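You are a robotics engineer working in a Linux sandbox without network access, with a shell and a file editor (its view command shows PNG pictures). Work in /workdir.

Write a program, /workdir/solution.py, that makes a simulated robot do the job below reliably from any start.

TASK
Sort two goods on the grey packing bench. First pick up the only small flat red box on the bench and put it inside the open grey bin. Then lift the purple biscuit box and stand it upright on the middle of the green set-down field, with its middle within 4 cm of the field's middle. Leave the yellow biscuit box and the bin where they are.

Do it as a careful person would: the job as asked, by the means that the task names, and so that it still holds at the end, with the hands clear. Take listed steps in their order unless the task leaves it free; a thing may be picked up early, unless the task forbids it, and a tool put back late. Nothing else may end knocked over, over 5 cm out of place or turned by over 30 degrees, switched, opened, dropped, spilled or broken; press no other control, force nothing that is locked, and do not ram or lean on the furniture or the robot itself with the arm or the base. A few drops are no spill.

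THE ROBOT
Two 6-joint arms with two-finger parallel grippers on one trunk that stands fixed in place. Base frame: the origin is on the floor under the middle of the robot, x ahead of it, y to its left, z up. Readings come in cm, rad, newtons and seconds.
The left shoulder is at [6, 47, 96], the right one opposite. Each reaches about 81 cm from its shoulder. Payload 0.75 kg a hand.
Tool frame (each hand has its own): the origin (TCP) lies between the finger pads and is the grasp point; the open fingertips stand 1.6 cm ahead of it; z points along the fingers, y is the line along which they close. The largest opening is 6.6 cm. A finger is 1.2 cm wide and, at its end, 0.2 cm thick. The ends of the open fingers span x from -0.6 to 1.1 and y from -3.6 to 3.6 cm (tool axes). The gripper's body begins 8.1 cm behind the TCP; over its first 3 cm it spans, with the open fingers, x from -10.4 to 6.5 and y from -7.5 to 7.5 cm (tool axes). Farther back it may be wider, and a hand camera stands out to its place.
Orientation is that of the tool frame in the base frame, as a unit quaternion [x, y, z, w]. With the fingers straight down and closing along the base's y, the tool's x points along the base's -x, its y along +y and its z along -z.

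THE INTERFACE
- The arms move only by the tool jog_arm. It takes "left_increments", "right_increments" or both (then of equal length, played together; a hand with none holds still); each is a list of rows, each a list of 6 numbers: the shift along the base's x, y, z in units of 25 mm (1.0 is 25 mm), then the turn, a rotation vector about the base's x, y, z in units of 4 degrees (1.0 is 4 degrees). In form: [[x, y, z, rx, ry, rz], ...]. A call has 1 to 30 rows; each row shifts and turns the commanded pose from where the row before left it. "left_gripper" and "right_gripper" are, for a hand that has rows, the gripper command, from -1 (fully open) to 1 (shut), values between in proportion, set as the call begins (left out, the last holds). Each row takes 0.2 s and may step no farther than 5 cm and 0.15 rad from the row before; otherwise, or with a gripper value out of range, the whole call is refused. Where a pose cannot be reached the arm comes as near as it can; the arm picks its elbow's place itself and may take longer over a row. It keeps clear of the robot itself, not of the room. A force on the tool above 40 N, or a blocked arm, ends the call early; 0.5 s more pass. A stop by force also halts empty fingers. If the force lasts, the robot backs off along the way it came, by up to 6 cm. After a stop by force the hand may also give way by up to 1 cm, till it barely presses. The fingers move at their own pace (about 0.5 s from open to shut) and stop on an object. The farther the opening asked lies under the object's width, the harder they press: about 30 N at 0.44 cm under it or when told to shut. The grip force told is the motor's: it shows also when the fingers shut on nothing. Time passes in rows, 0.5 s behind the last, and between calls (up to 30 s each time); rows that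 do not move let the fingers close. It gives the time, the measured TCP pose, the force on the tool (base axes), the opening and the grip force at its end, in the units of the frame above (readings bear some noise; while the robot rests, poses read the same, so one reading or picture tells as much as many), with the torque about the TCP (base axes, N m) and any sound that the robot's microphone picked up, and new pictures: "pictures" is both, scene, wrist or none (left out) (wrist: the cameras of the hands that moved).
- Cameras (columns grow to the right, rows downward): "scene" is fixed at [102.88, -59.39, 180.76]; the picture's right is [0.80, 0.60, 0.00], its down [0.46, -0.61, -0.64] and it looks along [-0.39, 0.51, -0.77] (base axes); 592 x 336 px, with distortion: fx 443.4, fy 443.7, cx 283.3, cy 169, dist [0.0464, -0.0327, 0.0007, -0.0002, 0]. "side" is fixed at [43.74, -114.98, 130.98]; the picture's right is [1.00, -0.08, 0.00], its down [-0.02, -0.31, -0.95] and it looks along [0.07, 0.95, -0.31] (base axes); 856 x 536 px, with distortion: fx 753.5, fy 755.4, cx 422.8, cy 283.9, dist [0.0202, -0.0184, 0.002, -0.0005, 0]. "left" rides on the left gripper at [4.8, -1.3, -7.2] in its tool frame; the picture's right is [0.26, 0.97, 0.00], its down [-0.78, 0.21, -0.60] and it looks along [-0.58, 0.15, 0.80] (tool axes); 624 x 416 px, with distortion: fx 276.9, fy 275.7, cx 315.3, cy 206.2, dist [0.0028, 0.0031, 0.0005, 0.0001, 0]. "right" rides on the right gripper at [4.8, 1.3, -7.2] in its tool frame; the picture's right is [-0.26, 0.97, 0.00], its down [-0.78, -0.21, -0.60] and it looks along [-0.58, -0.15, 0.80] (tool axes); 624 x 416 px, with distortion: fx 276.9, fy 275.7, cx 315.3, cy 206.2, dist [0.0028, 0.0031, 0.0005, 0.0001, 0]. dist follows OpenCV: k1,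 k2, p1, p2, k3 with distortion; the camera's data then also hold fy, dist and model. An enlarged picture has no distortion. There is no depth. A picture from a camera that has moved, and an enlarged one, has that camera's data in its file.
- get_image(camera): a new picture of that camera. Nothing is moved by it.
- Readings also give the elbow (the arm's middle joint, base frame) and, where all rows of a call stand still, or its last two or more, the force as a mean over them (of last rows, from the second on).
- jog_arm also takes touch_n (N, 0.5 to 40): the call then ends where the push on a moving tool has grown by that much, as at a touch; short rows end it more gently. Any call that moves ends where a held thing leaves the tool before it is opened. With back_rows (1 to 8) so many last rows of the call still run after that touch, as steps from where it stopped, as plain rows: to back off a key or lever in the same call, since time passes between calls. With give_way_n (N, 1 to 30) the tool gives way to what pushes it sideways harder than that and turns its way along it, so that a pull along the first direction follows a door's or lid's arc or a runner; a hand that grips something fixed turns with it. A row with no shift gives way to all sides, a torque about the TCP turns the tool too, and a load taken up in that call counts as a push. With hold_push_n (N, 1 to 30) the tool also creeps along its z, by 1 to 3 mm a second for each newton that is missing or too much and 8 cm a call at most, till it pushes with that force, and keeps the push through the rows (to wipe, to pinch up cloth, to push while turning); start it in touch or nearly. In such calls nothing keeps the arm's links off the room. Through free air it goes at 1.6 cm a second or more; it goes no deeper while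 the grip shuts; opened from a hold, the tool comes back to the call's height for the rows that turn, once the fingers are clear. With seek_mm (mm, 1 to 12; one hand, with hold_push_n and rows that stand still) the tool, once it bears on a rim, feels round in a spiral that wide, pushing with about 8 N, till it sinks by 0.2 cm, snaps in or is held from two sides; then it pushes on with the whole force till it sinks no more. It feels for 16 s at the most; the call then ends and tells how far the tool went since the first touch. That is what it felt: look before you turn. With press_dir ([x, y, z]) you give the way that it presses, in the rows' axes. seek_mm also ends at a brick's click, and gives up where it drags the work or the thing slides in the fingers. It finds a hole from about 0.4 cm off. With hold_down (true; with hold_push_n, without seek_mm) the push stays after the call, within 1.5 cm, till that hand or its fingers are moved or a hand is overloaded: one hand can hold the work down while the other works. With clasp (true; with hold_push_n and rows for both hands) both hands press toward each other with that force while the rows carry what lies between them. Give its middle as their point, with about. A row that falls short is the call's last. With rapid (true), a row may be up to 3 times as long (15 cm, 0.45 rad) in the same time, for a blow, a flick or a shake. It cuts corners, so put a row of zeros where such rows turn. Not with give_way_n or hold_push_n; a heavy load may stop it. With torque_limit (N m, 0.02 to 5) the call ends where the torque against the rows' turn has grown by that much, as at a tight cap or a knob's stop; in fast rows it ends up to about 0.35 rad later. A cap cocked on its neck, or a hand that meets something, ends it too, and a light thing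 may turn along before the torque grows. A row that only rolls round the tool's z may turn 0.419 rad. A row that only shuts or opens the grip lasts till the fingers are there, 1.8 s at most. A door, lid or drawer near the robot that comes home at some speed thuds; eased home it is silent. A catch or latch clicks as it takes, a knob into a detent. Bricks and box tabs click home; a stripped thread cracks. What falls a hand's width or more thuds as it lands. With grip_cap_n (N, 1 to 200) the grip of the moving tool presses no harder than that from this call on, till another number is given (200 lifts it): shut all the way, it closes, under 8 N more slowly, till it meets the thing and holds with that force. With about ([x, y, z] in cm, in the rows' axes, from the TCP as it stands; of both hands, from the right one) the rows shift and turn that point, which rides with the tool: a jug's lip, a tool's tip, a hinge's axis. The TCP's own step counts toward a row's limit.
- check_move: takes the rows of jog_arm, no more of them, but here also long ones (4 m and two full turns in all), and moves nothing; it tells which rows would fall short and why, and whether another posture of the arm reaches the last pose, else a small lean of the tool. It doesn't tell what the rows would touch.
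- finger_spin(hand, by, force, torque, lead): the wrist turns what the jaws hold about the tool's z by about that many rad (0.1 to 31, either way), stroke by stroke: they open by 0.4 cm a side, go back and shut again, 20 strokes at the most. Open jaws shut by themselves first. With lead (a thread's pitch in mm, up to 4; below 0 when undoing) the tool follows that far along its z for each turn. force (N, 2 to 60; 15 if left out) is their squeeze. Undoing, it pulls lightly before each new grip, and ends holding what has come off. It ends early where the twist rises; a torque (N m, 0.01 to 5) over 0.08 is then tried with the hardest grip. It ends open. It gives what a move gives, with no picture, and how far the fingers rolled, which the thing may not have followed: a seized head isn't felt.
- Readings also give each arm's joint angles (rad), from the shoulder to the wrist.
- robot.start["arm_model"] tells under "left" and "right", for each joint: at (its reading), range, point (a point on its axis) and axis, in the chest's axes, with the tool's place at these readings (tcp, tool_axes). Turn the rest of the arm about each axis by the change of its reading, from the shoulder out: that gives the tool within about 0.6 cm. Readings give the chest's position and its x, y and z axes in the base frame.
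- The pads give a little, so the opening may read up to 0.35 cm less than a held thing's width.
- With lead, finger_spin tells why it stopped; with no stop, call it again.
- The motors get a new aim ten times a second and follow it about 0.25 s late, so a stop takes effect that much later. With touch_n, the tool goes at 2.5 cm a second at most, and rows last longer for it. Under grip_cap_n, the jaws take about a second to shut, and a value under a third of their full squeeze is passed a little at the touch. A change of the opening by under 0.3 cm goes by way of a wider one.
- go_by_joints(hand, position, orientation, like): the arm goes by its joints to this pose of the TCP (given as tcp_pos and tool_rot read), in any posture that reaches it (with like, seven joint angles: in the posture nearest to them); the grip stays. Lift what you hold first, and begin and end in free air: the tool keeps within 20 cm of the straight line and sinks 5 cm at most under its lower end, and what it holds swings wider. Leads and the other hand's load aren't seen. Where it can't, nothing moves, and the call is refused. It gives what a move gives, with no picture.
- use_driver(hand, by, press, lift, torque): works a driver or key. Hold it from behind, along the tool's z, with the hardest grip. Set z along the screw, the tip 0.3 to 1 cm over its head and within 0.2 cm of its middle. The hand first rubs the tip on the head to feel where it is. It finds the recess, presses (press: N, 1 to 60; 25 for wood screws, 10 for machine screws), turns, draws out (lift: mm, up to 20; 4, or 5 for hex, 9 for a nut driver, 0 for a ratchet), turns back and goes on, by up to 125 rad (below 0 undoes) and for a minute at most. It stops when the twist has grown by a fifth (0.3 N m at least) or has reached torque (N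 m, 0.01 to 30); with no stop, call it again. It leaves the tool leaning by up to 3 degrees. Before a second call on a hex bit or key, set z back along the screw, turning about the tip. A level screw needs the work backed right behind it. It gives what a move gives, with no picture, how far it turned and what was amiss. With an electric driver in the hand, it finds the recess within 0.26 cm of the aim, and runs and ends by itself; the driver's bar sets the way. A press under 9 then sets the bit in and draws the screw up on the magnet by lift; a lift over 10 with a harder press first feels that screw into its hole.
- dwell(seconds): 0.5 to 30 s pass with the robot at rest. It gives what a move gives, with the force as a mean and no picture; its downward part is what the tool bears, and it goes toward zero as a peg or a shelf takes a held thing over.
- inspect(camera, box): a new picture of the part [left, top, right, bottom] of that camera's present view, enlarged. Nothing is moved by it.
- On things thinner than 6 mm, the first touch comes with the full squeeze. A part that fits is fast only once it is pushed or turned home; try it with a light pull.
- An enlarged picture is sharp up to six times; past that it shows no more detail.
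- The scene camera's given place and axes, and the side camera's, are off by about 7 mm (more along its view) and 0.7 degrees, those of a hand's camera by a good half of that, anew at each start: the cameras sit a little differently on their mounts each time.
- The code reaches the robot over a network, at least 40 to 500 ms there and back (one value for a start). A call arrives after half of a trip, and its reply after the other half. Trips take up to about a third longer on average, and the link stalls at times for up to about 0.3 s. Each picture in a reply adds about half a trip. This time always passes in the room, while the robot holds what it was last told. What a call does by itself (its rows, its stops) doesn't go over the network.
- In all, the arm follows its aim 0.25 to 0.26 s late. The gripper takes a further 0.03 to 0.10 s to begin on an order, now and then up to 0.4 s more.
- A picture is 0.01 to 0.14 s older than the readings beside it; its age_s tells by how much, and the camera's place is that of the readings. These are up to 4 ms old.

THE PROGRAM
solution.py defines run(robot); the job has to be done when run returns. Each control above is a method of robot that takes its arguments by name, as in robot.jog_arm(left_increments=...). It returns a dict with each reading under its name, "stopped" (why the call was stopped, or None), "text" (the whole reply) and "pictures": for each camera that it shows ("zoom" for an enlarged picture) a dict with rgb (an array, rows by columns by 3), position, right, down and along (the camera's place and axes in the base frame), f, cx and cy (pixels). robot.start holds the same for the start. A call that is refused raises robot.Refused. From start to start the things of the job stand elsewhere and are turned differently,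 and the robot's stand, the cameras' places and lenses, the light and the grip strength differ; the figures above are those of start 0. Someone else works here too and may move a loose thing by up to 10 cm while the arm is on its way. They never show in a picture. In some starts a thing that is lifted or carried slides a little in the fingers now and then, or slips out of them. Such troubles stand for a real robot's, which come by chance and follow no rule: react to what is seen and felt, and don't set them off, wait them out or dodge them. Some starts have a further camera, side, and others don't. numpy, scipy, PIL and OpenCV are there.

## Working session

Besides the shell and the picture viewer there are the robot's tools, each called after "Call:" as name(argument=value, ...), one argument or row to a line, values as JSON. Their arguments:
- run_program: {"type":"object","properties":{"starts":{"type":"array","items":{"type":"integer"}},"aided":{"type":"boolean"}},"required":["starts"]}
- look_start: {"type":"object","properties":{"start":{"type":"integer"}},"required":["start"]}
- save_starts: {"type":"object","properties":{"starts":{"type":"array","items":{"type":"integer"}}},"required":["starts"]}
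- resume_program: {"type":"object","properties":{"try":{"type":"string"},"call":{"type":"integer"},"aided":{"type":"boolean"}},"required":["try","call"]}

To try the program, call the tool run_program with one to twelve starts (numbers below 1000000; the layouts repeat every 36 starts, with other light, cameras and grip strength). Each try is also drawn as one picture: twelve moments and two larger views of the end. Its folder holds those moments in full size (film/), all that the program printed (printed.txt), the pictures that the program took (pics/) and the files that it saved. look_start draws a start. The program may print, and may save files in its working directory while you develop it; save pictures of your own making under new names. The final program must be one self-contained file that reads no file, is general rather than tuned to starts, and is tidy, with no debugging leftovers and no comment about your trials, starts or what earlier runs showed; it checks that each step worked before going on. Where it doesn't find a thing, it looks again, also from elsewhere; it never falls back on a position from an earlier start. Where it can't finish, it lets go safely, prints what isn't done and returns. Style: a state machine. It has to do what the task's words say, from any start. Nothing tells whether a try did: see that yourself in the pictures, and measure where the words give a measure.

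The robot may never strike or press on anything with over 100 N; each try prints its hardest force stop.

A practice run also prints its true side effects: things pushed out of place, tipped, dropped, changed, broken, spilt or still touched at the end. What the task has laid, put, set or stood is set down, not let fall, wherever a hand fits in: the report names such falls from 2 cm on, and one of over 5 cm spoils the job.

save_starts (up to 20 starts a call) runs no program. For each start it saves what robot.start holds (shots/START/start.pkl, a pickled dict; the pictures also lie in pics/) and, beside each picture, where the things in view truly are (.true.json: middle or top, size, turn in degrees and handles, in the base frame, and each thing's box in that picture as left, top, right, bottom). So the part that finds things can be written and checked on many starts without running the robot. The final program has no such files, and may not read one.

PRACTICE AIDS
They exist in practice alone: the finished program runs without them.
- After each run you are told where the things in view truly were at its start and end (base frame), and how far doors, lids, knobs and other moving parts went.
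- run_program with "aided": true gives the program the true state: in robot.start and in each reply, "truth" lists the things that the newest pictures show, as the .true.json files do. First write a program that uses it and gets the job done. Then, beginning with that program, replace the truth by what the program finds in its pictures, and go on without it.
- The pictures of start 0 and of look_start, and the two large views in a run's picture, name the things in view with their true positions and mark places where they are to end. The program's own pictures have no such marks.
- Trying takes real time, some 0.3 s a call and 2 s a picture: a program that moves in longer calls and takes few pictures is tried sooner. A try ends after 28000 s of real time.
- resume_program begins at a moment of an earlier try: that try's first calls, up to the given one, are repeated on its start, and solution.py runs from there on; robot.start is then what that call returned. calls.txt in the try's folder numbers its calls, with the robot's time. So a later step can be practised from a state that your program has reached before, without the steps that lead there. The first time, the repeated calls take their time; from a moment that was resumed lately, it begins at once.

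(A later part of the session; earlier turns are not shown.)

```bash
cd /workdir && cat src/a_geometry.py src/b_vision.py | head -c 29000
```

```text
"""Put the flat red box into the grey bin, then stand the purple box on the green field.

The red box is wider than the jaws, so it is pinched across its thickness where it
overhangs, passed to the other hand if need be, and laid down in the bin. The purple
box is gripped across its width. Things are found with the fixed camera, and each
grip is lined up with the hand's own camera. Lengths are in cm, angles in rad.
"""
import itertools
from collections import namedtuple

import cv2
import numpy as np
from scipy.spatial.transform import Rotation

# ------------------------------------------------------------------ the work place

BENCH_Z = 76.5
RED_SIZE = np.array([11.5, 9.0, 2.0])
BISCUIT_SIZE = np.array([13.7, 6.0, 11.0])
BIN_SIZE = np.array([30.0, 20.0, 9.5])
BIN_WALL, BIN_FLOOR = 1.6, 0.5
FIELD_SIZE = np.array([28.0, 16.0, 0.0])
AREA_LOW, AREA_HIGH = np.array([12.0, -70.0]), np.array([88.0, 70.0])
UP = np.array([0.0, 0.0, 1.0])

# ------------------------------------------------------------------------ geometry


def rot_x(a):
    c, s = np.cos(a), np.sin(a)
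    return np.array([[1, 0, 0], [0, c, -s], [0, s, c]])


def rot_y(a):
    c, s = np.cos(a), np.sin(a)
    return np.array([[c, 0, s], [0, 1, 0], [-s, 0, c]])


def rot_z(a):
    c, s = np.cos(a), np.sin(a)
    return np.array([[c, -s, 0], [s, c, 0], [0, 0, 1]])


def rot(vector):
    return cv2.Rodrigues(np.asarray(vector, float))[0]


def turn_between(a, b):
    """The rotation vector, in base axes, that takes orientation a to b."""
    return Rotation.from_matrix(b @ a.T).as_rotvec()


def unit(v):
    return np.asarray(v, float) / np.linalg.norm(v)


def tool_axes(z, y):
    z = unit(z)
    y = unit(y - z * np.dot(y, z))
    return np.column_stack([np.cross(y, z), y, z])


class Pose:
    def __init__(self, p, R=np.eye(3)):
        self.p, self.R = np.asarray(p, float), np.asarray(R, float)

    def __matmul__(self, other):
        return other.at(self.p + self.R @ other.p, self.R @ other.R)

    def at(self, p, R):
        return Pose(p, R)

    def inverse(self):
        return Pose(-self.R.T @ self.p, self.R.T)

    def shifted(self, shift):
        return self.at(self.p + shift, self.R)

    def backed(self, distance):
        """This pose, drawn back along its own z."""
        return self.shifted(-distance * self.R[:, 2])

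    def to_base(self, points):
        return np.asarray(points, float) @ self.R.T + self.p

    def to_own(self, points):
        return (np.asarray(points, float) - self.p) @ self.R

    @property
    def yaw(self):
        return np.arctan2(self.R[1, 0], self.R[0, 0])


class Box(Pose):
    SIGNS = np.array(list(itertools.product((-0.5, 0.5), repeat=3)))

    def __init__(self, p, R, size):
        super().__init__(p, R)
        self.size = np.asarray(size, float)

    @classmethod
    def between(cls, low, high):
        low, high = np.asarray(low, float), np.asarray(high, float)
        return cls((low + high) / 2, np.eye(3), np.abs(high - low))

    @classmethod
    def standing(cls, xy, yaw, size, foot=BENCH_Z):
        return cls([xy[0], xy[1], foot + size[2] / 2], rot_z(yaw), size)

    def at(self, p, R):
        return Box(p, R, self.size)

    def grown(self, by):
        return Box(self.p, self.R, self.size + 2 * by)

    def corners(self):
        return self.to_base(self.SIGNS * self.size)

    def edge_points(self, step=2.0):
        ticks = [np.linspace(-s / 2, s / 2, int(np.ceil(s / step)) + 1) for s in self.size]
        grid = np.array(list(itertools.product(*ticks)))
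        return self.to_base(grid[np.isclose(np.abs(grid), self.size / 2).sum(1) >= 2])

    def distance(self, points):
        """Signed distance of each point from the box."""
        d = np.abs(self.to_own(points)) - self.size / 2
        return np.linalg.norm(np.maximum(d, 0), axis=-1) + np.minimum(d.max(-1), 0)

    def hides(self, eye, points, pad=0.0):
        """For each point, whether the box lies between it and the eye."""
        start = self.to_own(eye)
        way = self.to_own(points) - start
        way = np.where(np.abs(way) < 1e-9, 1e-9, way)
        half = self.size / 2 + pad
        a, b = (-half - start) / way, (half - start) / way
        enter, leave = np.minimum(a, b).max(-1), np.maximum(a, b).min(-1)
        return (enter < leave) & (enter < 1) & (leave > 0)


def clearance(points, solids):
    return min((solid.distance(points).min() for solid in solids), default=np.inf)


def bin_walls(tub):
    half = tub.size / 2
    inner = half - [BIN_WALL, BIN_WALL, 0]
    walls = []
    for s in (1, -1):
        walls.append(Box.between([s * inner[0], -half[1], -half[2]], [s * half[0], half[1], half[2]]))
        walls.append(Box.between([-half[0], s * inner[1], -half[2]], [half[0], s * half[1], half[2]]))
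    return [tub @ wall for wall in walls]


# ------------------------------------------------------------------------ the arms

SHOULDER = {"left": np.array([6.0, 47.0, 96.0]), "right": np.array([6.0, -47.0, 96.0])}
OTHER = {"left": "right", "right": "left"}
JOINT_SIGNS = {"left": np.array([-1.0, 1, 1, -1, 1, -1]), "right": np.ones(6)}
JOINT_LOW = np.array([-3.054, -1.815, 0.035, -3.054, -1.832, -3.054])
JOINT_HIGH = np.array([3.054, 1.221, 3.106, 3.054, 2.199, 3.054])
UPPER_ARM = np.array([5.955, 0.0, 30.0])
FOREARM, HAND_LENGTH, TIP, OPEN = 30.0, 20.0, 1.6, 6.6
WRIST_TO_TOOL = np.array([[0.0, 0, 1], [0, 1, 0], [-1, 0, 0]])
CROOK = np.arctan2(UPPER_ARM[0], UPPER_ARM[2])
LEAST_BEND = 0.38  # With a straighter elbow, friction reads as a force that stops the arm.
STRAIGHT_WRIST = 0.2  # With less bend than this, rows may spin the wrist the wrong way round.
PLATFORM = Box.between([-30, -62, 78.5], [17.5, 62, 83.3])
BEHIND = Box.between([-60, -150, 60], [-18, 150, 200])  # The robot's mast, and the room behind it.
HAND_BODY = [Box.between([-2.5, -7.5, -11.1], [2.5, 7.5, -8.1]),
             Box.between([2.5, -2.6, -10.0], [6.5, 2.6, -7.0]),
             Box.between([-10.4, -2.4, -14.0], [-3.0, 2.4, -8.6]),
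             Box.between([-3.3, -3.0, -22.5], [3.3, 3.0, -11.1])]
HAND_BODY_POINTS = np.vstack([part.edge_points() for part in HAND_BODY])
# Sections of a finger: z, least x, greatest x, and its back's distance from the pad.
FINGER = np.array([[1.6, -0.6, 1.1, 0.3], [0.0, -1.0, 1.4, 0.9], [-1.5, -1.5, 1.8, 1.4],
                   [-3.0, -2.0, 2.2, 2.0], [-4.5, -2.6, 2.6, 2.4], [-6.5, -2.6, 2.6, 2.6]])


def finger_points(opening, sides=(1, -1)):
    return np.array([[x, side * (opening / 2 + y), z] for side in sides
                     for z, x0, x1, back in FINGER for x in (x0, x1) for y in (0, back)])


def finger_solids(opening):
    return [Box.between([x0, side * opening / 2, z0], [x1, side * (opening / 2 + back), z1])
            for side in (1, -1)
            for z0, z1, x0, x1, back in ((1.6, -1.5, -1.2, 1.5, 1.1), (-1.5, -8.1, -2.5, 2.5, 2.5))]


def hand_points(opening):
    return np.vstack([HAND_BODY_POINTS, finger_points(opening)])


def chain(side, q):
    """Tool pose, elbow and wrist for the joint angles q."""
    R = rot_z(q[0]) @ rot_y(q[1])
    elbow = SHOULDER[side] + R @ UPPER_ARM
    R = R @ rot_y(q[2] - np.pi / 2)
    wrist = elbow + FOREARM * R[:, 0]
    R = R @ rot_x(q[3]) @ rot_y(q[4]) @ rot_x(q[5])
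    return Pose(wrist + HAND_LENGTH * R[:, 0], R @ WRIST_TO_TOOL), elbow, wrist


def tool_pose(side, q):
    return chain(side, q)[0]


def postures(side, pose, margin=0.0):
    """All joint angles that reach the pose and keep the margin from their ends."""
    wrist = pose.p - HAND_LENGTH * pose.R[:, 2] - SHOULDER[side]
    upper, span = np.linalg.norm(UPPER_ARM), np.linalg.norm(wrist)
    bend = (upper ** 2 + FOREARM ** 2 - span ** 2) / (2 * upper * FOREARM)
    if abs(bend) >= np.cos(LEAST_BEND + margin):
        return []
    waist = np.arctan2(wrist[1], wrist[0])
    shoulder = (np.arctan2(np.hypot(*wrist[:2]), wrist[2]) - CROOK
                - np.arccos((upper ** 2 + span ** 2 - FOREARM ** 2) / (2 * upper * span)))
    elbow = np.pi - np.arccos(bend) + CROOK
    M = (rot_z(waist) @ rot_y(shoulder + elbow - np.pi / 2)).T @ pose.R @ WRIST_TO_TOOL.T
    found = [np.array([waist, shoulder, elbow, np.arctan2(s * M[1, 0], -s * M[2, 0]),
                       s * np.arccos(np.clip(M[0, 0], -1, 1)), np.arctan2(s * M[0, 1], s * M[0, 2])])
             for s in (1, -1)]
    return [q for q in found if (q > JOINT_LOW + margin).all() and (q < JOINT_HIGH - margin).all()]


def posture_near(side, pose, q, margin=0.0, within=1.2):
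    """The joint angles for the pose that follow on from q without a flip of the wrist."""
    near = [s for s in postures(side, pose, margin) if np.abs(s - q).max() < within]
    return min(near, key=lambda s: np.abs(s - q).sum(), default=None)


def eased(steps):
    """Shares of a way of so many steps, with shorter ones at its two ends."""
    lengths = np.array([1.0] if steps < 1 else [0.5] + [1.0] * int(steps) + [0.5, 0.2])
    return lengths.cumsum() / lengths.sum()


def line(side, q, goal, step=1.2, bow=np.zeros(3)):
    """Joint angles, a step apart, that take the tool to the goal, straight or in a bow; None if it can't."""
    start = tool_pose(side, q)
    shift, turn = goal.p - start.p, turn_between(start.R, goal.R)
    path = []
    for share in eased(max(np.linalg.norm(shift) + 2 * np.linalg.norm(bow), 25 * np.linalg.norm(turn)) / step):
        place = start.p + share * shift + 4 * share * (1 - share) * bow
        q = posture_near(side, Pose(place, rot(share * turn) @ start.R), q, 0.02, 0.6)
        if q is None:
            return None
        path.append(q)
    return path


def sweep(side, a, b):
    """Joint angles from a to b, close enough for one row each."""
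    places = [tool_pose(side, q).p for q in np.linspace(a, b, 9)]
    length = np.linalg.norm(np.diff(places, axis=0), axis=1).sum()
    return [a + share * (b - a) for share in eased(max(length / 3.0, np.linalg.norm(b - a) / 0.11))]


def link(a, b, width):
    across = np.cross(UP, b - a)
    across = across if np.linalg.norm(across) > 1e-6 else np.array([0.0, 1.0, 0.0])
    return Box((a + b) / 2, tool_axes(b - a, across), [width, width, np.linalg.norm(b - a) + width / 2])


def shoulder_solid(side):
    return link(SHOULDER[side] - 12 * UP, SHOULDER[side], 13.0)


def arm_solids(side, q, opening):
    tool, elbow, wrist = chain(side, q)
    return ([shoulder_solid(side), link(SHOULDER[side], elbow, 8.0), link(elbow, wrist, 7.0)]
            + [tool @ part for part in HAND_BODY + finger_solids(opening)])


def forearm_points(elbow, wrist):
    """Points round the outer part of the forearm."""
    axes = link(elbow, wrist, 1.0).R
    ring = 3.2 * np.array([axes[:, 0], -axes[:, 0], axes[:, 1], -axes[:, 1]])
    return (np.linspace(elbow, wrist, 8)[1:, None] + ring).reshape(-1, 3)


# -------------------------------------------------------------------------- vision

# Least hue, greatest hue (degrees), least saturation and least chroma (of 255).
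COLOURS = {"red": (-18, 25, 0.30, 38), "purple": (255, 335, 0.13, 13),
           "green": (95, 185, 0.10, 12), "yellow": (36, 60, 0.50, 60)}


def white_balance(picture):
    """Gains that make the light, nearly grey parts of the picture neutral."""
    rgb = np.asarray(picture["rgb"], np.float32)[::3, ::3].reshape(-1, 3)
    gains = np.ones(3, np.float32)
    for greyness in (0.70, 0.82, 0.90):
        even = rgb * gains
        plain = (even.min(1) > greyness * even.max(1)) & (rgb.max(1) > 110) & (rgb.max(1) < 248)
        if plain.sum() > 200:
            gains = np.median(rgb[plain, 1:2] / rgb[plain], axis=0)
    return gains


class View:
    """One picture, freed of distortion and colour cast, with the camera's pose."""

    def __init__(self, picture, gains):
        f, fy = picture["f"], picture.get("fy", picture["f"])
        self.K = np.array([[f, 0, picture["cx"]], [0, fy, picture["cy"]], [0, 0, 1.0]])
        self.gains, self.rgb = gains, np.asarray(picture["rgb"], np.float32) * gains
        self.height, self.width = self.rgb.shape[:2]
        self.blind = np.zeros((self.height, self.width), bool)
        if picture.get("dist") is not None:
            u, v = cv2.initUndistortRectifyMap(self.K, np.asarray(picture["dist"], float), None, self.K,
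                                               (self.width, self.height), cv2.CV_32FC1)
            self.rgb = cv2.remap(self.rgb, u, v, cv2.INTER_LINEAR, borderMode=cv2.BORDER_REPLICATE)
            self.blind = (u < 0) | (v < 0) | (u > self.width - 1) | (v > self.height - 1)
        axes = np.column_stack([picture["right"], picture["down"], picture["along"]])
        self.pose = Pose(picture["position"], Rotation.from_matrix(axes).as_matrix())
        self.solids = []
        self._masks = {}

    def project(self, points):
        own = self.pose.to_own(points)
        return (own / np.maximum(own[..., 2:], 0.1)) @ self.K[:2].T

    def depth(self, points):
        return self.pose.to_own(points)[..., 2]

    def rays(self, pixels):
        """Directions of unit depth through the pixels."""
        pixels = np.atleast_2d(pixels)
        return np.column_stack([pixels, np.ones(len(pixels))]) @ np.linalg.inv(self.K).T @ self.pose.R.T

    def on_level(self, pixels, z):
        rays = self.rays(pixels)
        return self.pose.p + rays * (z - self.pose.p[2]) / np.minimum(rays[:, 2:], -1e-6)

    def sample(self, image, pixels, outside=0):
        u, v = np.moveaxis(np.rint(pixels).astype(int), -1, 0)
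        inside = (u >= 0) & (v >= 0) & (u < self.width) & (v < self.height)
        return np.where(inside, image[np.clip(v, 0, self.height - 1), np.clip(u, 0, self.width - 1)], outside)

    def cover(self, points, pad=0):
        """The pixels within the outline of the points."""
        mask = np.zeros((self.height, self.width), np.uint8)
        hull = cv2.convexHull(np.clip(self.project(points), -1e4, 1e4).astype(np.int32))
        cv2.fillConvexPoly(mask, hull, 1)
        if pad:
            cv2.polylines(mask, [hull], True, 1, 2 * int(pad))
        return mask > 0

    def unseen(self, points, extra=(), pad=0.8):
        """Which points are outside the picture or behind something."""
        hidden = self.sample(self.blind, self.project(points), True) | (self.depth(points) < 1)
        for solid in self.solids:
            hidden |= solid.hides(self.pose.p, points, pad)
        for solid in extra:
            hidden |= solid.hides(self.pose.p, points, 0.1)
        return hidden

    def mask(self, colour):
        if colour not in self._masks:
            smooth = cv2.GaussianBlur(self.rgb, (0, 0), 0.7)
            hue, saturation, value = cv2.split(cv2.cvtColor(smooth, cv2.COLOR_RGB2HSV))
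            low, high, least_saturation, least_chroma = COLOURS[colour]
            mask = (((hue - low) % 360 < high - low) & (saturation > least_saturation)
                    & (saturation * value > least_chroma))
            solid = cv2.morphologyEx(mask.astype(np.uint8), cv2.MORPH_OPEN, np.ones((3, 3), np.uint8))
            _, labels, stats, _ = cv2.connectedComponentsWithStats(mask.astype(np.uint8))
            self._masks[colour] = solid > 0 if colour == "red" else mask & (stats[:, cv2.CC_STAT_AREA] >= 12)[labels]
        return self._masks[colour]

    def patches(self, colour):
        """The size in pixels and the centre of each patch of that colour, the largest first."""
        joined = cv2.morphologyEx(self.mask(colour).astype(np.uint8), cv2.MORPH_CLOSE, np.ones((7, 7), np.uint8))
        _, _, stats, centres = cv2.connectedComponentsWithStats(joined)
        return sorted(zip(stats[1:, cv2.CC_STAT_AREA], centres[1:]), key=lambda patch: -patch[0])

    def blobs(self, colour, z, least_area):
        """Where the patches of that colour lie at the level z, the largest first (area in cm2)."""
        found = []
        for pixels, centre in self.patches(colour):
            place = self.on_level(centre, z)[0]
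            area = pixels * (self.depth(place) / self.K[0, 0]) ** 2
            if area > least_area and (place[:2] > AREA_LOW).all() and (place[:2] < AREA_HIGH).all():
                found.append((area, place))
        return [place for _, place in sorted(found, key=lambda item: -item[0])]


class Outline:
    """Where a box's colour is found to end in a picture, near the box's expected outline.

    A face seen at a glancing angle may be white with glare, so the colour may end anywhere on it.
    """

    def __init__(self, view, box, colour, reach, others):
        self.view = view
        corners = box.corners()
        pixels, eye = view.project(corners).astype(np.float32), box.to_own(view.pose.p)
        self.hull = cv2.convexHull(pixels, returnPoints=False).ravel()
        self.faces = []
        for axis in np.eye(3) * np.sign(eye):
            if unit(eye - axis * box.size / 2) @ axis > 0.4:
                own = np.flatnonzero(Box.SIGNS @ axis > 0)
                self.faces.append(own[cv2.convexHull(pixels[own], returnPoints=False).ravel()])
        self.faces = self.faces or [self.hull]

        run, normal = self._edges(pixels[self.hull])
        counts = np.clip(np.linalg.norm(run, axis=1) / 3, 1, 22).astype(int)
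        points = np.vstack([a + (b - a) * ((np.arange(n) + 0.5) / n)[:, None]
                            for a, b, n in zip(corners[self.hull], corners[np.roll(self.hull, -1)], counts)])
        normal = np.repeat(normal, counts, axis=0)
        starts, depth = view.project(points), view.depth(points)
        inward = reach + 1.5 * np.clip(self._outside(pixels, self.faces, starts), 0, 80)
        steps = np.arange(int(reach), -int(inward.max()) - 1, -1)
        lines = view.sample(view.mask(colour), starts[:, None] + steps[:, None] * normal[:, None], False)
        first = (lines & (steps >= -inward[:, None])).argmax(1)
        ends = starts + (steps[first] + 0.5)[:, None] * normal
        beyond = view.pose.p + view.rays(ends + 2 * normal) * depth[:, None]
        good = (first > 0) & ~view.unseen(beyond, others) & (depth > 1)
        self.ends, self.tested = ends[good], int((good | ~view.unseen(points, others)).sum())

    @staticmethod
    def _edges(loop):
        run = np.roll(loop, -1, 0) - loop
        return run, run[:, ::-1] * [1, -1] / (np.linalg.norm(run, axis=1, keepdims=True) + 1e-9)

    def _outside(self, corners, loops, pixels):
        normals = [self._edges(corners[loop])[1] for loop in loops]
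        return np.min([(pixels @ normal.T - (corners[loop] * normal).sum(1)).max(1)
                       for loop, normal in zip(loops, normals)], axis=0)

    def errors(self, box, inset):
        """By how many pixels each end lies outside the box's outline or, below 0, inside it."""
        corners = self.view.project(box.corners())
        return (np.maximum(self._outside(corners, [self.hull], self.ends) + inset, 0)
                + np.minimum(self._outside(corners, self.faces, self.ends) + inset, 0))


class Fit:
    """Boxes fitted to the outlines of their colours in one picture.

    The boxes move as one within `spread` (three shifts, three turns, in base axes), and each
    but the first also slides and turns on its support within `own_spread`. The colour ends
    a little inside the worn edges; that inset is fitted too.
    """

    def __init__(self, view, boxes, colours, spread, own_spread=(1.5, 1.5, 0.15), search=3.0):
        self.view, self.start, self.colours = view, boxes, colours
        self.pixel = max(view.depth(boxes[0].p), 5.0) / view.K[0, 0]
        self.sigma = np.concatenate([spread] + [own_spread] * (len(boxes) - 1) + [[0.8]]) + 1e-6
        self.x = np.zeros(len(self.sigma))
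        for share in (1.0, 1.0, 0.7, 0.45, 0.3, 0.2, 0.12, 0.08):
            reach = max(share * search / self.pixel, 4.0)
            outlines = self._trace(reach)
            for _ in range(2):
                self._improve(outlines, max(reach / 4, 1.5))
        self.boxes = self._placed(self.x)
        self.box = self.boxes[0]
        self._judge()

    def _placed(self, x):
        turn, pivot = rot(x[3:6]), self.start[0].p
        group = Pose(pivot + x[:3] - turn @ pivot, turn)
        own = np.concatenate([np.zeros(3), x[6:-1]]).reshape(-1, 3)
        return [group @ box.at(box.p + [dx, dy, 0], rot_z(yaw) @ box.R)
                for box, (dx, dy, yaw) in zip(self.start, own)]

    def _trace(self, reach):
        boxes = self._placed(self.x)
        return [Outline(self.view, box, colour, reach, [b for b in boxes if b is not box])
                for box, colour in zip(boxes, self.colours)]

    def _errors(self, x, outlines):
        return [outline.errors(box, x[-1] + 0.05 / self.pixel) for box, outline in zip(self._placed(x), outlines)]

    def _improve(self, outlines, scale):
        errors, *nudged = (np.concatenate(self._errors(self.x + step, outlines))
                           for step in [0, *np.diag(self.sigma) * 1e-3])
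        slopes = (np.column_stack(nudged) - errors[:, None]) * 1e3
        weights = 1 / (1 + (errors / scale) ** 2) / (3 * scale) ** 2
        normal = slopes.T @ (slopes * weights[:, None]) + np.eye(len(self.x))
        self.x = self.x - self.sigma * np.linalg.solve(normal, slopes.T @ (errors * weights) + self.x / self.sigma)

    def _judge(self):
        """`match`: the share of each visible outline that is there; `hits`: how much that is."""
        tolerance = max(1.8, 0.16 / self.pixel)
        outlines = self._trace(3 * tolerance)
        self.hits = [int((np.abs(errors) < tolerance).sum()) for errors in self._errors(self.x, outlines)]
        self.match = [hits / max(outline.tested, 1) for hits, outline in zip(self.hits, outlines)]
        self.score = np.dot(self.match, np.sqrt(self.hits))

    def sound(self, match=0.6, hits=14):
        return min(self.match) >= match and min(self.hits) >= hits


ON_BENCH = (4.0, 4.0, 0.0, 0.0, 0.0, 0.5)
IN_JAWS = (1.0, 0.1, 1.0, 0.02, 0.2, 0.02)


def find_goods(view, stacked):
    """The best fit of the upright box, with the flat one lying across it if they are stacked."""
    fits, top = [], BENCH_Z + BISCUIT_SIZE[2]
    reds = view.blobs("red", top + RED_SIZE[2] / 2, 15)
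    for place, turn in itertools.product(view.blobs("purple", BENCH_Z + BISCUIT_SIZE[2] / 2, 15)[:2], range(6)):
        biscuit = Box.standing(place, turn * np.pi / 6, BISCUIT_SIZE)
        stacks = [[biscuit, Box.standing(above, biscuit.yaw + np.pi / 2, RED_SIZE, top)]
                  for above in [place] + reds if np.linalg.norm((above - place)[:2]) < 9]
        fits += [Fit(view, boxes, ["purple", "red"], ON_BENCH, search=5.0)
                 for boxes in (stacks if stacked else [[biscuit]])]
    best = max(fits, key=lambda fit: fit.score, default=None)
    return best if best and best.sound() else None


class TopView:
    """A picture redrawn from above at one level, to search it for a rectangle."""
    CELL = 0.4

    def __init__(self, view, z, extra=(), near=None):
        self.low, high = (AREA_LOW, AREA_HIGH) if near is None else (near[:2] - 30, near[:2] + 30)
        xs, ys = (np.arange(a, b, self.CELL) for a, b in zip(self.low, high))
        points = np.stack([*np.meshgrid(xs, ys), np.full((len(ys), len(xs)), z)], -1)
        self.u, self.v = np.moveaxis(view.project(points).astype(np.float32), -1, 0)
        self.seen = ~view.unseen(points, extra, pad=1.2)
        self.view = view

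    def draw(self, image):
        """The picture-sized image on the grid, smoothed first where pixels are finer than cells."""
        fine = np.median(np.hypot(*np.gradient(self.u))[self.seen]) if self.seen.any() else 1.0
        image = cv2.GaussianBlur(image.astype(np.float32), (0, 0), float(np.clip(0.35 * fine, 0.3, 4)))
        return cv2.remap(image, self.u, self.v, cv2.INTER_LINEAR, borderMode=cv2.BORDER_REPLICATE)

    def mean(self, image, size, offset=(0, 0)):
        """At each cell, the mean of the image over a rectangle of that size and offset."""
        mean = cv2.blur(image, tuple(int(s / self.CELL / 2) * 2 + 1 for s in size), borderType=cv2.BORDER_CONSTANT)
        shift = np.float32([[1, 0, -offset[0] / self.CELL], [0, 1, -offset[1] / self.CELL]])
        return cv2.warpAffine(mean, shift, image.shape[::-1]) if any(offset) else mean

    def search(self, layers, score):
        """The score, place and yaw of the best cell, given the layers turned to each yaw."""
        rows, columns = self.seen.shape
        side = int(np.hypot(rows, columns))

        def best_at(yaw):
            R = rot_z(yaw)[:2, :2]
            back = np.column_stack([R, np.array([columns, rows]) / 2 - R @ [side / 2, side / 2]])
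            scores = score(*(cv2.warpAffine(layer.astype(np.float32), back, (side, side),
                                            flags=cv2.INTER_LINEAR | cv2.WARP_INVERSE_MAP) for layer in layers))
            _, top, _, cell = cv2.minMaxLoc(scores)
            return top, self.low + self.CELL * (back @ [*cell, 1]), yaw

        coarse = sorted(map(best_at, np.radians(np.arange(0, 180, 5))), key=lambda item: -item[0])
        fine = [best_at(yaw + step) for _, _, yaw in coarse[:2] for step in np.radians([-2, -1, 1, 2])]
        return max(coarse + fine, key=lambda item: item[0])


def greyness(top):
    """Log brightness on the grid, relative to the bench, and where it is a neutral light grey."""
    rgb = top.draw(top.view.rgb) + 8
    plain = top.seen & (rgb.min(-1) > 0.72 * rgb.max(-1)) & (rgb.max(-1) > 100)
    rgb = rgb / (np.median(rgb[plain], axis=0) if plain.any() else 180.0)
    light = np.log(rgb.mean(-1))
    return light, (rgb.min(-1) > 0.8 * rgb.max(-1)) & (light > -1.25)


def find_bin(view, extra=(), near=None):
    """The bin, by the two edges of its grey rim and the dark crease round its floor."""
    top, low = (TopView(view, BENCH_Z + height, extra, near) for height in (BIN_SIZE[2], BIN_FLOOR))
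    (light, grey), (low_light, low_grey) = greyness(top), greyness(low)
    outer, inner = BIN_SIZE[:2] / 2 - 0.1, BIN_SIZE[:2] / 2 - BIN_WALL + 0.1

    def score(light, seen, grey, other, low_light, low_grey):
        slopes = [cv2.Sobel(light, cv2.CV_32F, 1 - k, k) / 8 for k in (0, 1)]
        total = 0
        for k, across in enumerate(np.eye(2)):
            strip = (1 - across) * (2 * inner[1 - k] - 1)
            edge = np.where(np.abs(slopes[k]) > 1.5 * np.abs(slopes[1 - k]), np.tanh(slopes[k] / 0.035), 0) * grey
            hollow = top.mean(low_light, 4.4 * across) - top.mean(low_light, 1.2 * across)
            crease = np.tanh(np.maximum(hollow, 0) / 0.04) * low_grey
            for s in (1, -1):
                rim = top.mean(np.abs(edge) * seen + 0.2 * (1 - seen), strip, s * outer[k] * across)
                lip = top.mean(np.maximum(s * edge, -0.5 * s * edge) * seen + 0.2 * (1 - seen), strip,
                               s * inner[k] * across)
                foot = top.mean(crease, strip * 0.9 + 1.2 * across, s * (inner[k] - 0.2) * across)
                total = total + 0.2 * np.sqrt(np.maximum(rim + lip, 0) / 2) + 0.07 * foot
        return total - top.mean(other, BIN_SIZE[:2]) - np.maximum(0.5 - top.mean(seen, BIN_SIZE[:2]), 0)

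    patch = np.ones((3, 3), np.uint8)
    layers = [light, cv2.erode(top.seen.astype(np.uint8), patch), cv2.dilate(grey.astype(np.uint8), patch),
              top.seen & ~grey, low_light, low_grey & low.seen]
    quality, place, yaw = top.search(layers, score)
    return Box.standing(place, yaw, BIN_SIZE), quality


def find_field(view, extra=(), near=None):
    """The field: the rectangle that holds all of the green and none of the bare bench."""
    top = TopView(view, BENCH_Z, extra, near)
    green = cv2.morphologyEx((top.draw(view.mask("green")) > 0.5).astype(np.uint8), cv2.MORPH_CLOSE,
                             np.ones((5, 5), np.uint8)) > 0
    light, grey = greyness(top)
    bare = grey & (light > -0.25) & top.seen & ~green
    quality, place, yaw = top.search([green - 0.6 * bare], lambda layer: top.mean(layer, FIELD_SIZE[:2]))
    return Box.standing(place, yaw, FIELD_SIZE), quality


def red_in_bin(view, tub, extra):
    """How much red (cm2) shows through the bin's opening."""
    rows, columns = np.nonzero(view.mask("red"))
    if not len(rows):
        return 0.0
    rim = view.on_level(np.column_stack([columns, rows]), BENCH_Z + BIN_SIZE[2])
    inside = (np.abs(tub.to_own(rim)[:, :2]) < BIN_SIZE[:2] / 2 - BIN_WALL + 0.5).all(1) & ~view.unseen(rim, extra)
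    return inside.sum() * (view.depth(tub.p) / view.K[0, 0]) ** 2
```

```bash
cd /workdir && cat src/c_mount.py src/d_motion.py
```

```text
class HandCamera:
    """A hand's camera, whose seat on the tool is set right by where it sees the fingertips."""

    # The ends of the open fingers as a camera on the tool's +y side sees them: four corners
    # of each outline, carried along the line of sight into the plane of the tips.
    OUTLINES = np.array([[[0.39, 4.73], [0.89, 3.31], [0.0, 3.29], [-1.88, 3.98]],
                         [[0.38, -5.18], [0.89, -3.29], [-0.02, -3.28], [-2.07, -4.55]]])
    SHIFTS = np.stack(np.meshgrid(*[np.arange(-26, 26.1, 0.5)] * 2), -1).reshape(-1, 1, 2)

    def __init__(self, picture, tool):
        self.gains = white_balance(picture)
        self.given = self.mount = tool.inverse() @ View(picture, self.gains).pose
        self.outlines = np.dstack([self.OUTLINES * [1, np.sign(self.given.p[1])], np.full((2, 4), TIP)])
        self.evidence = np.zeros((2, len(self.SHIFTS)))
        self.in_tool = self.view(picture, Pose(np.zeros(3)), OPEN)

    def view(self, picture, tool, opening):
        """The picture placed in the room, with the parts that the fingers fill marked blind."""
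        view = View(picture, self.gains)
        if opening > OPEN - 0.08:
            self._learn_mount(view)
        view.pose = tool @ self.mount
        for side in (1, -1):
            points = finger_points(opening, [side])
            points = tool.to_base(np.vstack([points, points[-4:] - [0, 0, 1.6]]))
            view.blind |= view.cover(points[view.depth(points) > 0.6], pad=3)
        return view

    def _learn_mount(self, view):
        view.pose = self.given
        light = np.log(cv2.GaussianBlur(view.rgb.mean(-1), (0, 0), 0.8) + 80).astype(np.float32)
        slopes = np.dstack([cv2.Sobel(light, cv2.CV_32F, 1 - k, k) / 8 for k in (0, 1)])
        for evidence, outline in zip(self.evidence, view.project(self.outlines)):
            for a, b in zip(outline, outline[1:]):
                normal = unit((b - a)[::-1] * [1, -1])
                normal *= np.sign(normal @ (a - outline.mean(0)))
                edge = np.tanh(slopes @ normal / 0.2).astype(np.float32)
                places = (np.linspace(a, b, 16)[1:-1] + self.SHIFTS).astype(np.float32)
                evidence += cv2.remap(edge, places, None, cv2.INTER_LINEAR).mean(1)
        offsets = self.SHIFTS[self.evidence.argmax(1)].ravel()
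        tips = self.outlines[:, 1:3].mean(1)
        moves = np.column_stack([(view.project(tips - 0.01 * axis) - view.project(tips)).ravel() / 0.01
                                 for axis in np.eye(3)])
        shift = np.linalg.solve(moves.T @ moves + np.eye(3) * 4, moves.T @ offsets)
        if np.abs(moves @ shift - offsets).max() < 4:
            self.mount = self.given.shifted(shift)


# -------------------------------------------------------------------------- motion


class Setback(Exception):
    """A step has not worked; the message says how."""


def low_ways(side, start, goal):
    """Ways of one leg on which the tool turns evenly and hardly rises: straight, or bowed to one side."""
    end = tool_pose(side, goal)
    dx, dy, _ = end.p - tool_pose(side, start).p
    for rise, aside in itertools.product((0.0, 2.0), (0, 2.5, -2.5, 5, -5, 8, -8, 12, -12)):
        leg = line(side, start, end, 2.8, rot_z(np.arctan2(dy, dx)) @ [0, aside, rise])
        if leg and np.allclose(leg[-1], goal, atol=0.01) and min(abs(q[4]) for q in leg) > STRAIGHT_WRIST:
            yield [leg]


def joint_ways(side, start, goal):
    """Ways whose legs go by the joints: the direct one, then higher ones, then wider ones."""
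    def raised(q, by):
        return [np.maximum(q - [0, by, 0, 0, 0, 0], JOINT_LOW + 0.1)] if by else []

    def some_via():
        via = start + (goal - start) * chance.random(6) + chance.normal(0, 0.3, 6) - [0, 0.35, 0, 0, 0, 0]
        return np.clip(via, JOINT_LOW + [0.2, 0.2, 0.9, 0.2, 0.2, 0.2], JOINT_HIGH - 0.2)

    def length(stops):
        return np.linalg.norm(np.diff(stops, axis=0) * [3, 3, 2, 1, 1, 0.5], axis=1).sum()

    chance = np.random.default_rng(0)
    ends = [([start] + raised(start, first), raised(goal, last) + [goal])
            for first, last in itertools.product((0, 0.15, 0.35, 0.6), repeat=2)]
    higher = [head + tail for head, tail in ends]
    wider = [head + [some_via()] + tail for head, tail in 20 * ends]
    for stops in sorted(higher, key=length) + sorted(wider, key=length):
        yield [sweep(side, a, b) for a, b in zip(stops, stops[1:])]


class Space:
    """What one arm, with the thing in its hand, has to keep clear of."""
    WANTED = 4.5

    def __init__(self, side, solids, opening=OPEN, load=None):
        self.side, self.loaded = side, load is not None
        self.points = np.vstack([hand_points(opening)] + ([load.edge_points()] if load else []))
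        self.centres = np.array([[solid.p] for solid in solids])
        self.halves = np.array([[solid.size / 2] for solid in solids])
        self.axes = np.array([solid.R for solid in solids])

    def gap(self, points):
        outside = np.maximum(np.abs((points - self.centres) @ self.axes) - self.halves, 0)
        return np.sqrt(np.einsum("ijk,ijk->ij", outside, outside).min())

    def room(self, q):
        """The gap in that posture; none if the wrist is over the waist or the hand meets the forearm."""
        tool, elbow, wrist = chain(self.side, q)
        forearm = forearm_points(elbow, wrist)
        if (wrist - SHOULDER[self.side]) @ rot_z(q[0])[:, 0] < 7.0:
            return 0.0
        if abs(q[4]) > 1.4 and clearance(tool.to_own(forearm), HAND_BODY[:3]) < 0.8:
            return 0.0
        return self.gap(np.vstack([tool.to_base(self.points), forearm]))

    def route(self, start, goal):
        """Legs, each a list of postures, that lead from start to goal with less room only near the two ends."""
        ends = [(tool_pose(self.side, q).p, self.room(q)) for q in (start, goal)]

        def free(q, widening):
            place = tool_pose(self.side, q).p
            least = min(room + widening * np.linalg.norm(place - end) for end, room in ends)
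            return self.room(q) > min(least, self.WANTED) - 0.6

        kinds = [(low_ways, 0.25), (low_ways, 0.12)] if self.loaded else []
        for ways, widening in kinds + [(joint_ways, 0.25), (joint_ways, 0.12), (joint_ways, 0.0)]:
            for legs in ways(self.side, start, goal):
                if all(free(q, widening) for leg in legs for q in leg):
                    return legs
        raise Setback(f"the {self.side} arm has no free way")


class Arm:
    """One arm. Its joints trail their command, so the command is made to lead them.

    `holding` names the box in its hand, and `load` is that box in the tool's frame.
    """

    def __init__(self, robot, side):
        self.robot, self.side = robot, side
        self.holding = self.load = None
        self._read(robot.start)
        self._forget_command()

    def _read(self, reply):
        self.q = np.delete(reply[f"{self.side}_joint angles"], 2) * JOINT_SIGNS[self.side]
        self.tool = tool_pose(self.side, self.q)
        self.opening = reply[f"{self.side}_opening"]

    def _forget_command(self):
        self.aim, self.way, self.extra = self.q, np.ones(6, int), np.zeros((2, 6))

    def _lead(self, q):
        """How far ahead of q the command has to be, for the way that each joint is turning."""
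        tool, elbow, wrist = chain(self.side, q)
        hand, out = (tool.p + wrist) / 2, rot_z(q[0])[:, 0]
        far, near = (hand - SHOULDER[self.side]) @ out, (hand - elbow) @ out
        usual = np.array([[-0.004, -0.0009 * far, -0.007 - 0.00033 * near, -0.005, -0.005, -0.005],
                          [0.004, 0.0117 - 0.00033 * far, 0.003, 0.005, 0.005, 0.005]])
        return (usual + self.extra)[self.way, range(6)]

    def _aims(self, path):
        aims, mark = [], self.q
        for q in path:
            moved = np.abs(q - mark) > 0.0009
            self.way, mark = np.where(moved, q > mark, self.way).astype(int), np.where(moved, q, mark)
            aims.append(q + self._lead(q))
        return aims

    def _take(self, reply, goal):
        self._read(reply)
        if reply["stopped"] or np.linalg.norm(self.tool.p - tool_pose(self.side, goal).p) > 4.5:
            self._forget_command()
            raise Setback(f"the {self.side} arm was stopped: {reply['stopped'] or 'it fell short'}")

    def _jog(self, rows, **options):
        return self.robot.jog_arm(**{f"{self.side}_increments": np.asarray(rows, float).tolist()}, **options)

    def follow(self, path):
        rows, pose = [], tool_pose(self.side, self.aim)
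        for q, aim in zip(path, self._aims(path)):
            last, pose = pose, tool_pose(self.side, aim)
            shift, turn = pose.p - last.p, turn_between(last.R, pose.R)
            parts = int(max(np.linalg.norm(shift) / 4.8, np.linalg.norm(turn) / 0.145)) + 1
            rows += [(q, np.concatenate([shift / 2.5, np.degrees(turn) / 4]) / parts)] * parts
        self.aim = aim
        for first in range(0, len(rows), 30):
            goals, increments = zip(*rows[first:first + 30])
            self._take(self._jog(increments), goals[-1])

    def swing(self, goal):
        """Go by the joints. Unlike rows, this is sure of a straight wrist and sets the command anew."""
        for q in np.linspace(self.q, goal, int(np.abs(goal - self.q).max() / 0.9) + 2)[1:]:
            aim = self._aims([q])[0]
            pose = tool_pose(self.side, aim)
            reply = self.robot.go_by_joints(hand=self.side, position=pose.p.tolist(),
                                            orientation=Rotation.from_matrix(pose.R).as_quat().tolist(),
                                            like=np.insert(aim * JOINT_SIGNS[self.side], 2, 0).tolist())
            self.aim = aim
            self._take(reply, q)

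    def travel(self, goal, space):
        if np.abs(goal - self.q).max() < 0.03:
            return
        self.extra[:] = 0
        for leg in space.route(self.q, goal):
            if min(abs(q[4]) for q in leg) > STRAIGHT_WRIST or np.abs(leg[-1] - self.q)[3:].max() < 0.3:
                self.follow(leg)
                continue
            try:
                self.swing(leg[-1])
            except self.robot.Refused:
                self.follow(sweep(self.side, self.q, leg[-1]))

    def straight(self, goal, step=1.2, within=None):
        """Move the tool along a line, and then correct it until it is that near the goal."""
        for _ in range(4 if within else 1):
            path = line(self.side, self.q, goal, step)
            if path is None:
                raise Setback(f"the {self.side} arm cannot reach")
            self.follow(path)
            self.extra[self.way, range(6)] += 0.7 * np.clip(self.aim - self.q - self._lead(self.q), -0.02, 0.02)
            if within and np.linalg.norm(self.tool.p - goal.p) < within:
                return

    def feel(self, start, shift, point, step=0.6):
        """Move from start by shift in small steps, until that point of the tool is held up.

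        Returns how far it got by then, or None if nothing was in the way.
        """
        length, ahead = np.linalg.norm(shift), unit(shift)
        for gone in np.linspace(0, length, int(np.ceil(length / step)) + 1)[1:]:
            goal, learnt = start.shifted(gone * ahead), self.extra.copy()
            for _ in range(2):
                self.straight(goal)
                short = (goal.to_base(point) - self.tool.to_base(point)) @ ahead
                if short < 0.3:
                    break
            else:
                self.extra = learnt
                self.follow([self.q])
                return gone - short
        return None

    def _set_fingers(self, opening, **options):
        """Command that opening, and wait until the fingers have come to rest."""
        options[f"{self.side}_gripper"] = 1 - 2 * opening / OPEN
        for _ in range(4):
            before = self.opening
            self._take(self._jog(np.zeros((5, 6)), **options), self.q)
            if abs(self.opening - opening) < 0.1 or abs(self.opening - before) < 0.05:
                return

    def shut(self, force):
        self._set_fingers(0.0, grip_cap_n=force)

    def open(self, opening=OPEN):
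        self.holding = self.load = None
        self._set_fingers(opening)

    def carried(self):
        return self.tool @ self.load

    def bite(self):
        """How far the fingertips reach over the nearest edge of the held box."""
        inside = self.load.size / 2 - np.abs(self.load.to_own([0, 0, TIP]))
        return np.delete(inside, self.load.size.argmin()).min()

    def refresh(self):
        self._read(self.robot.dwell(seconds=0.5))
```

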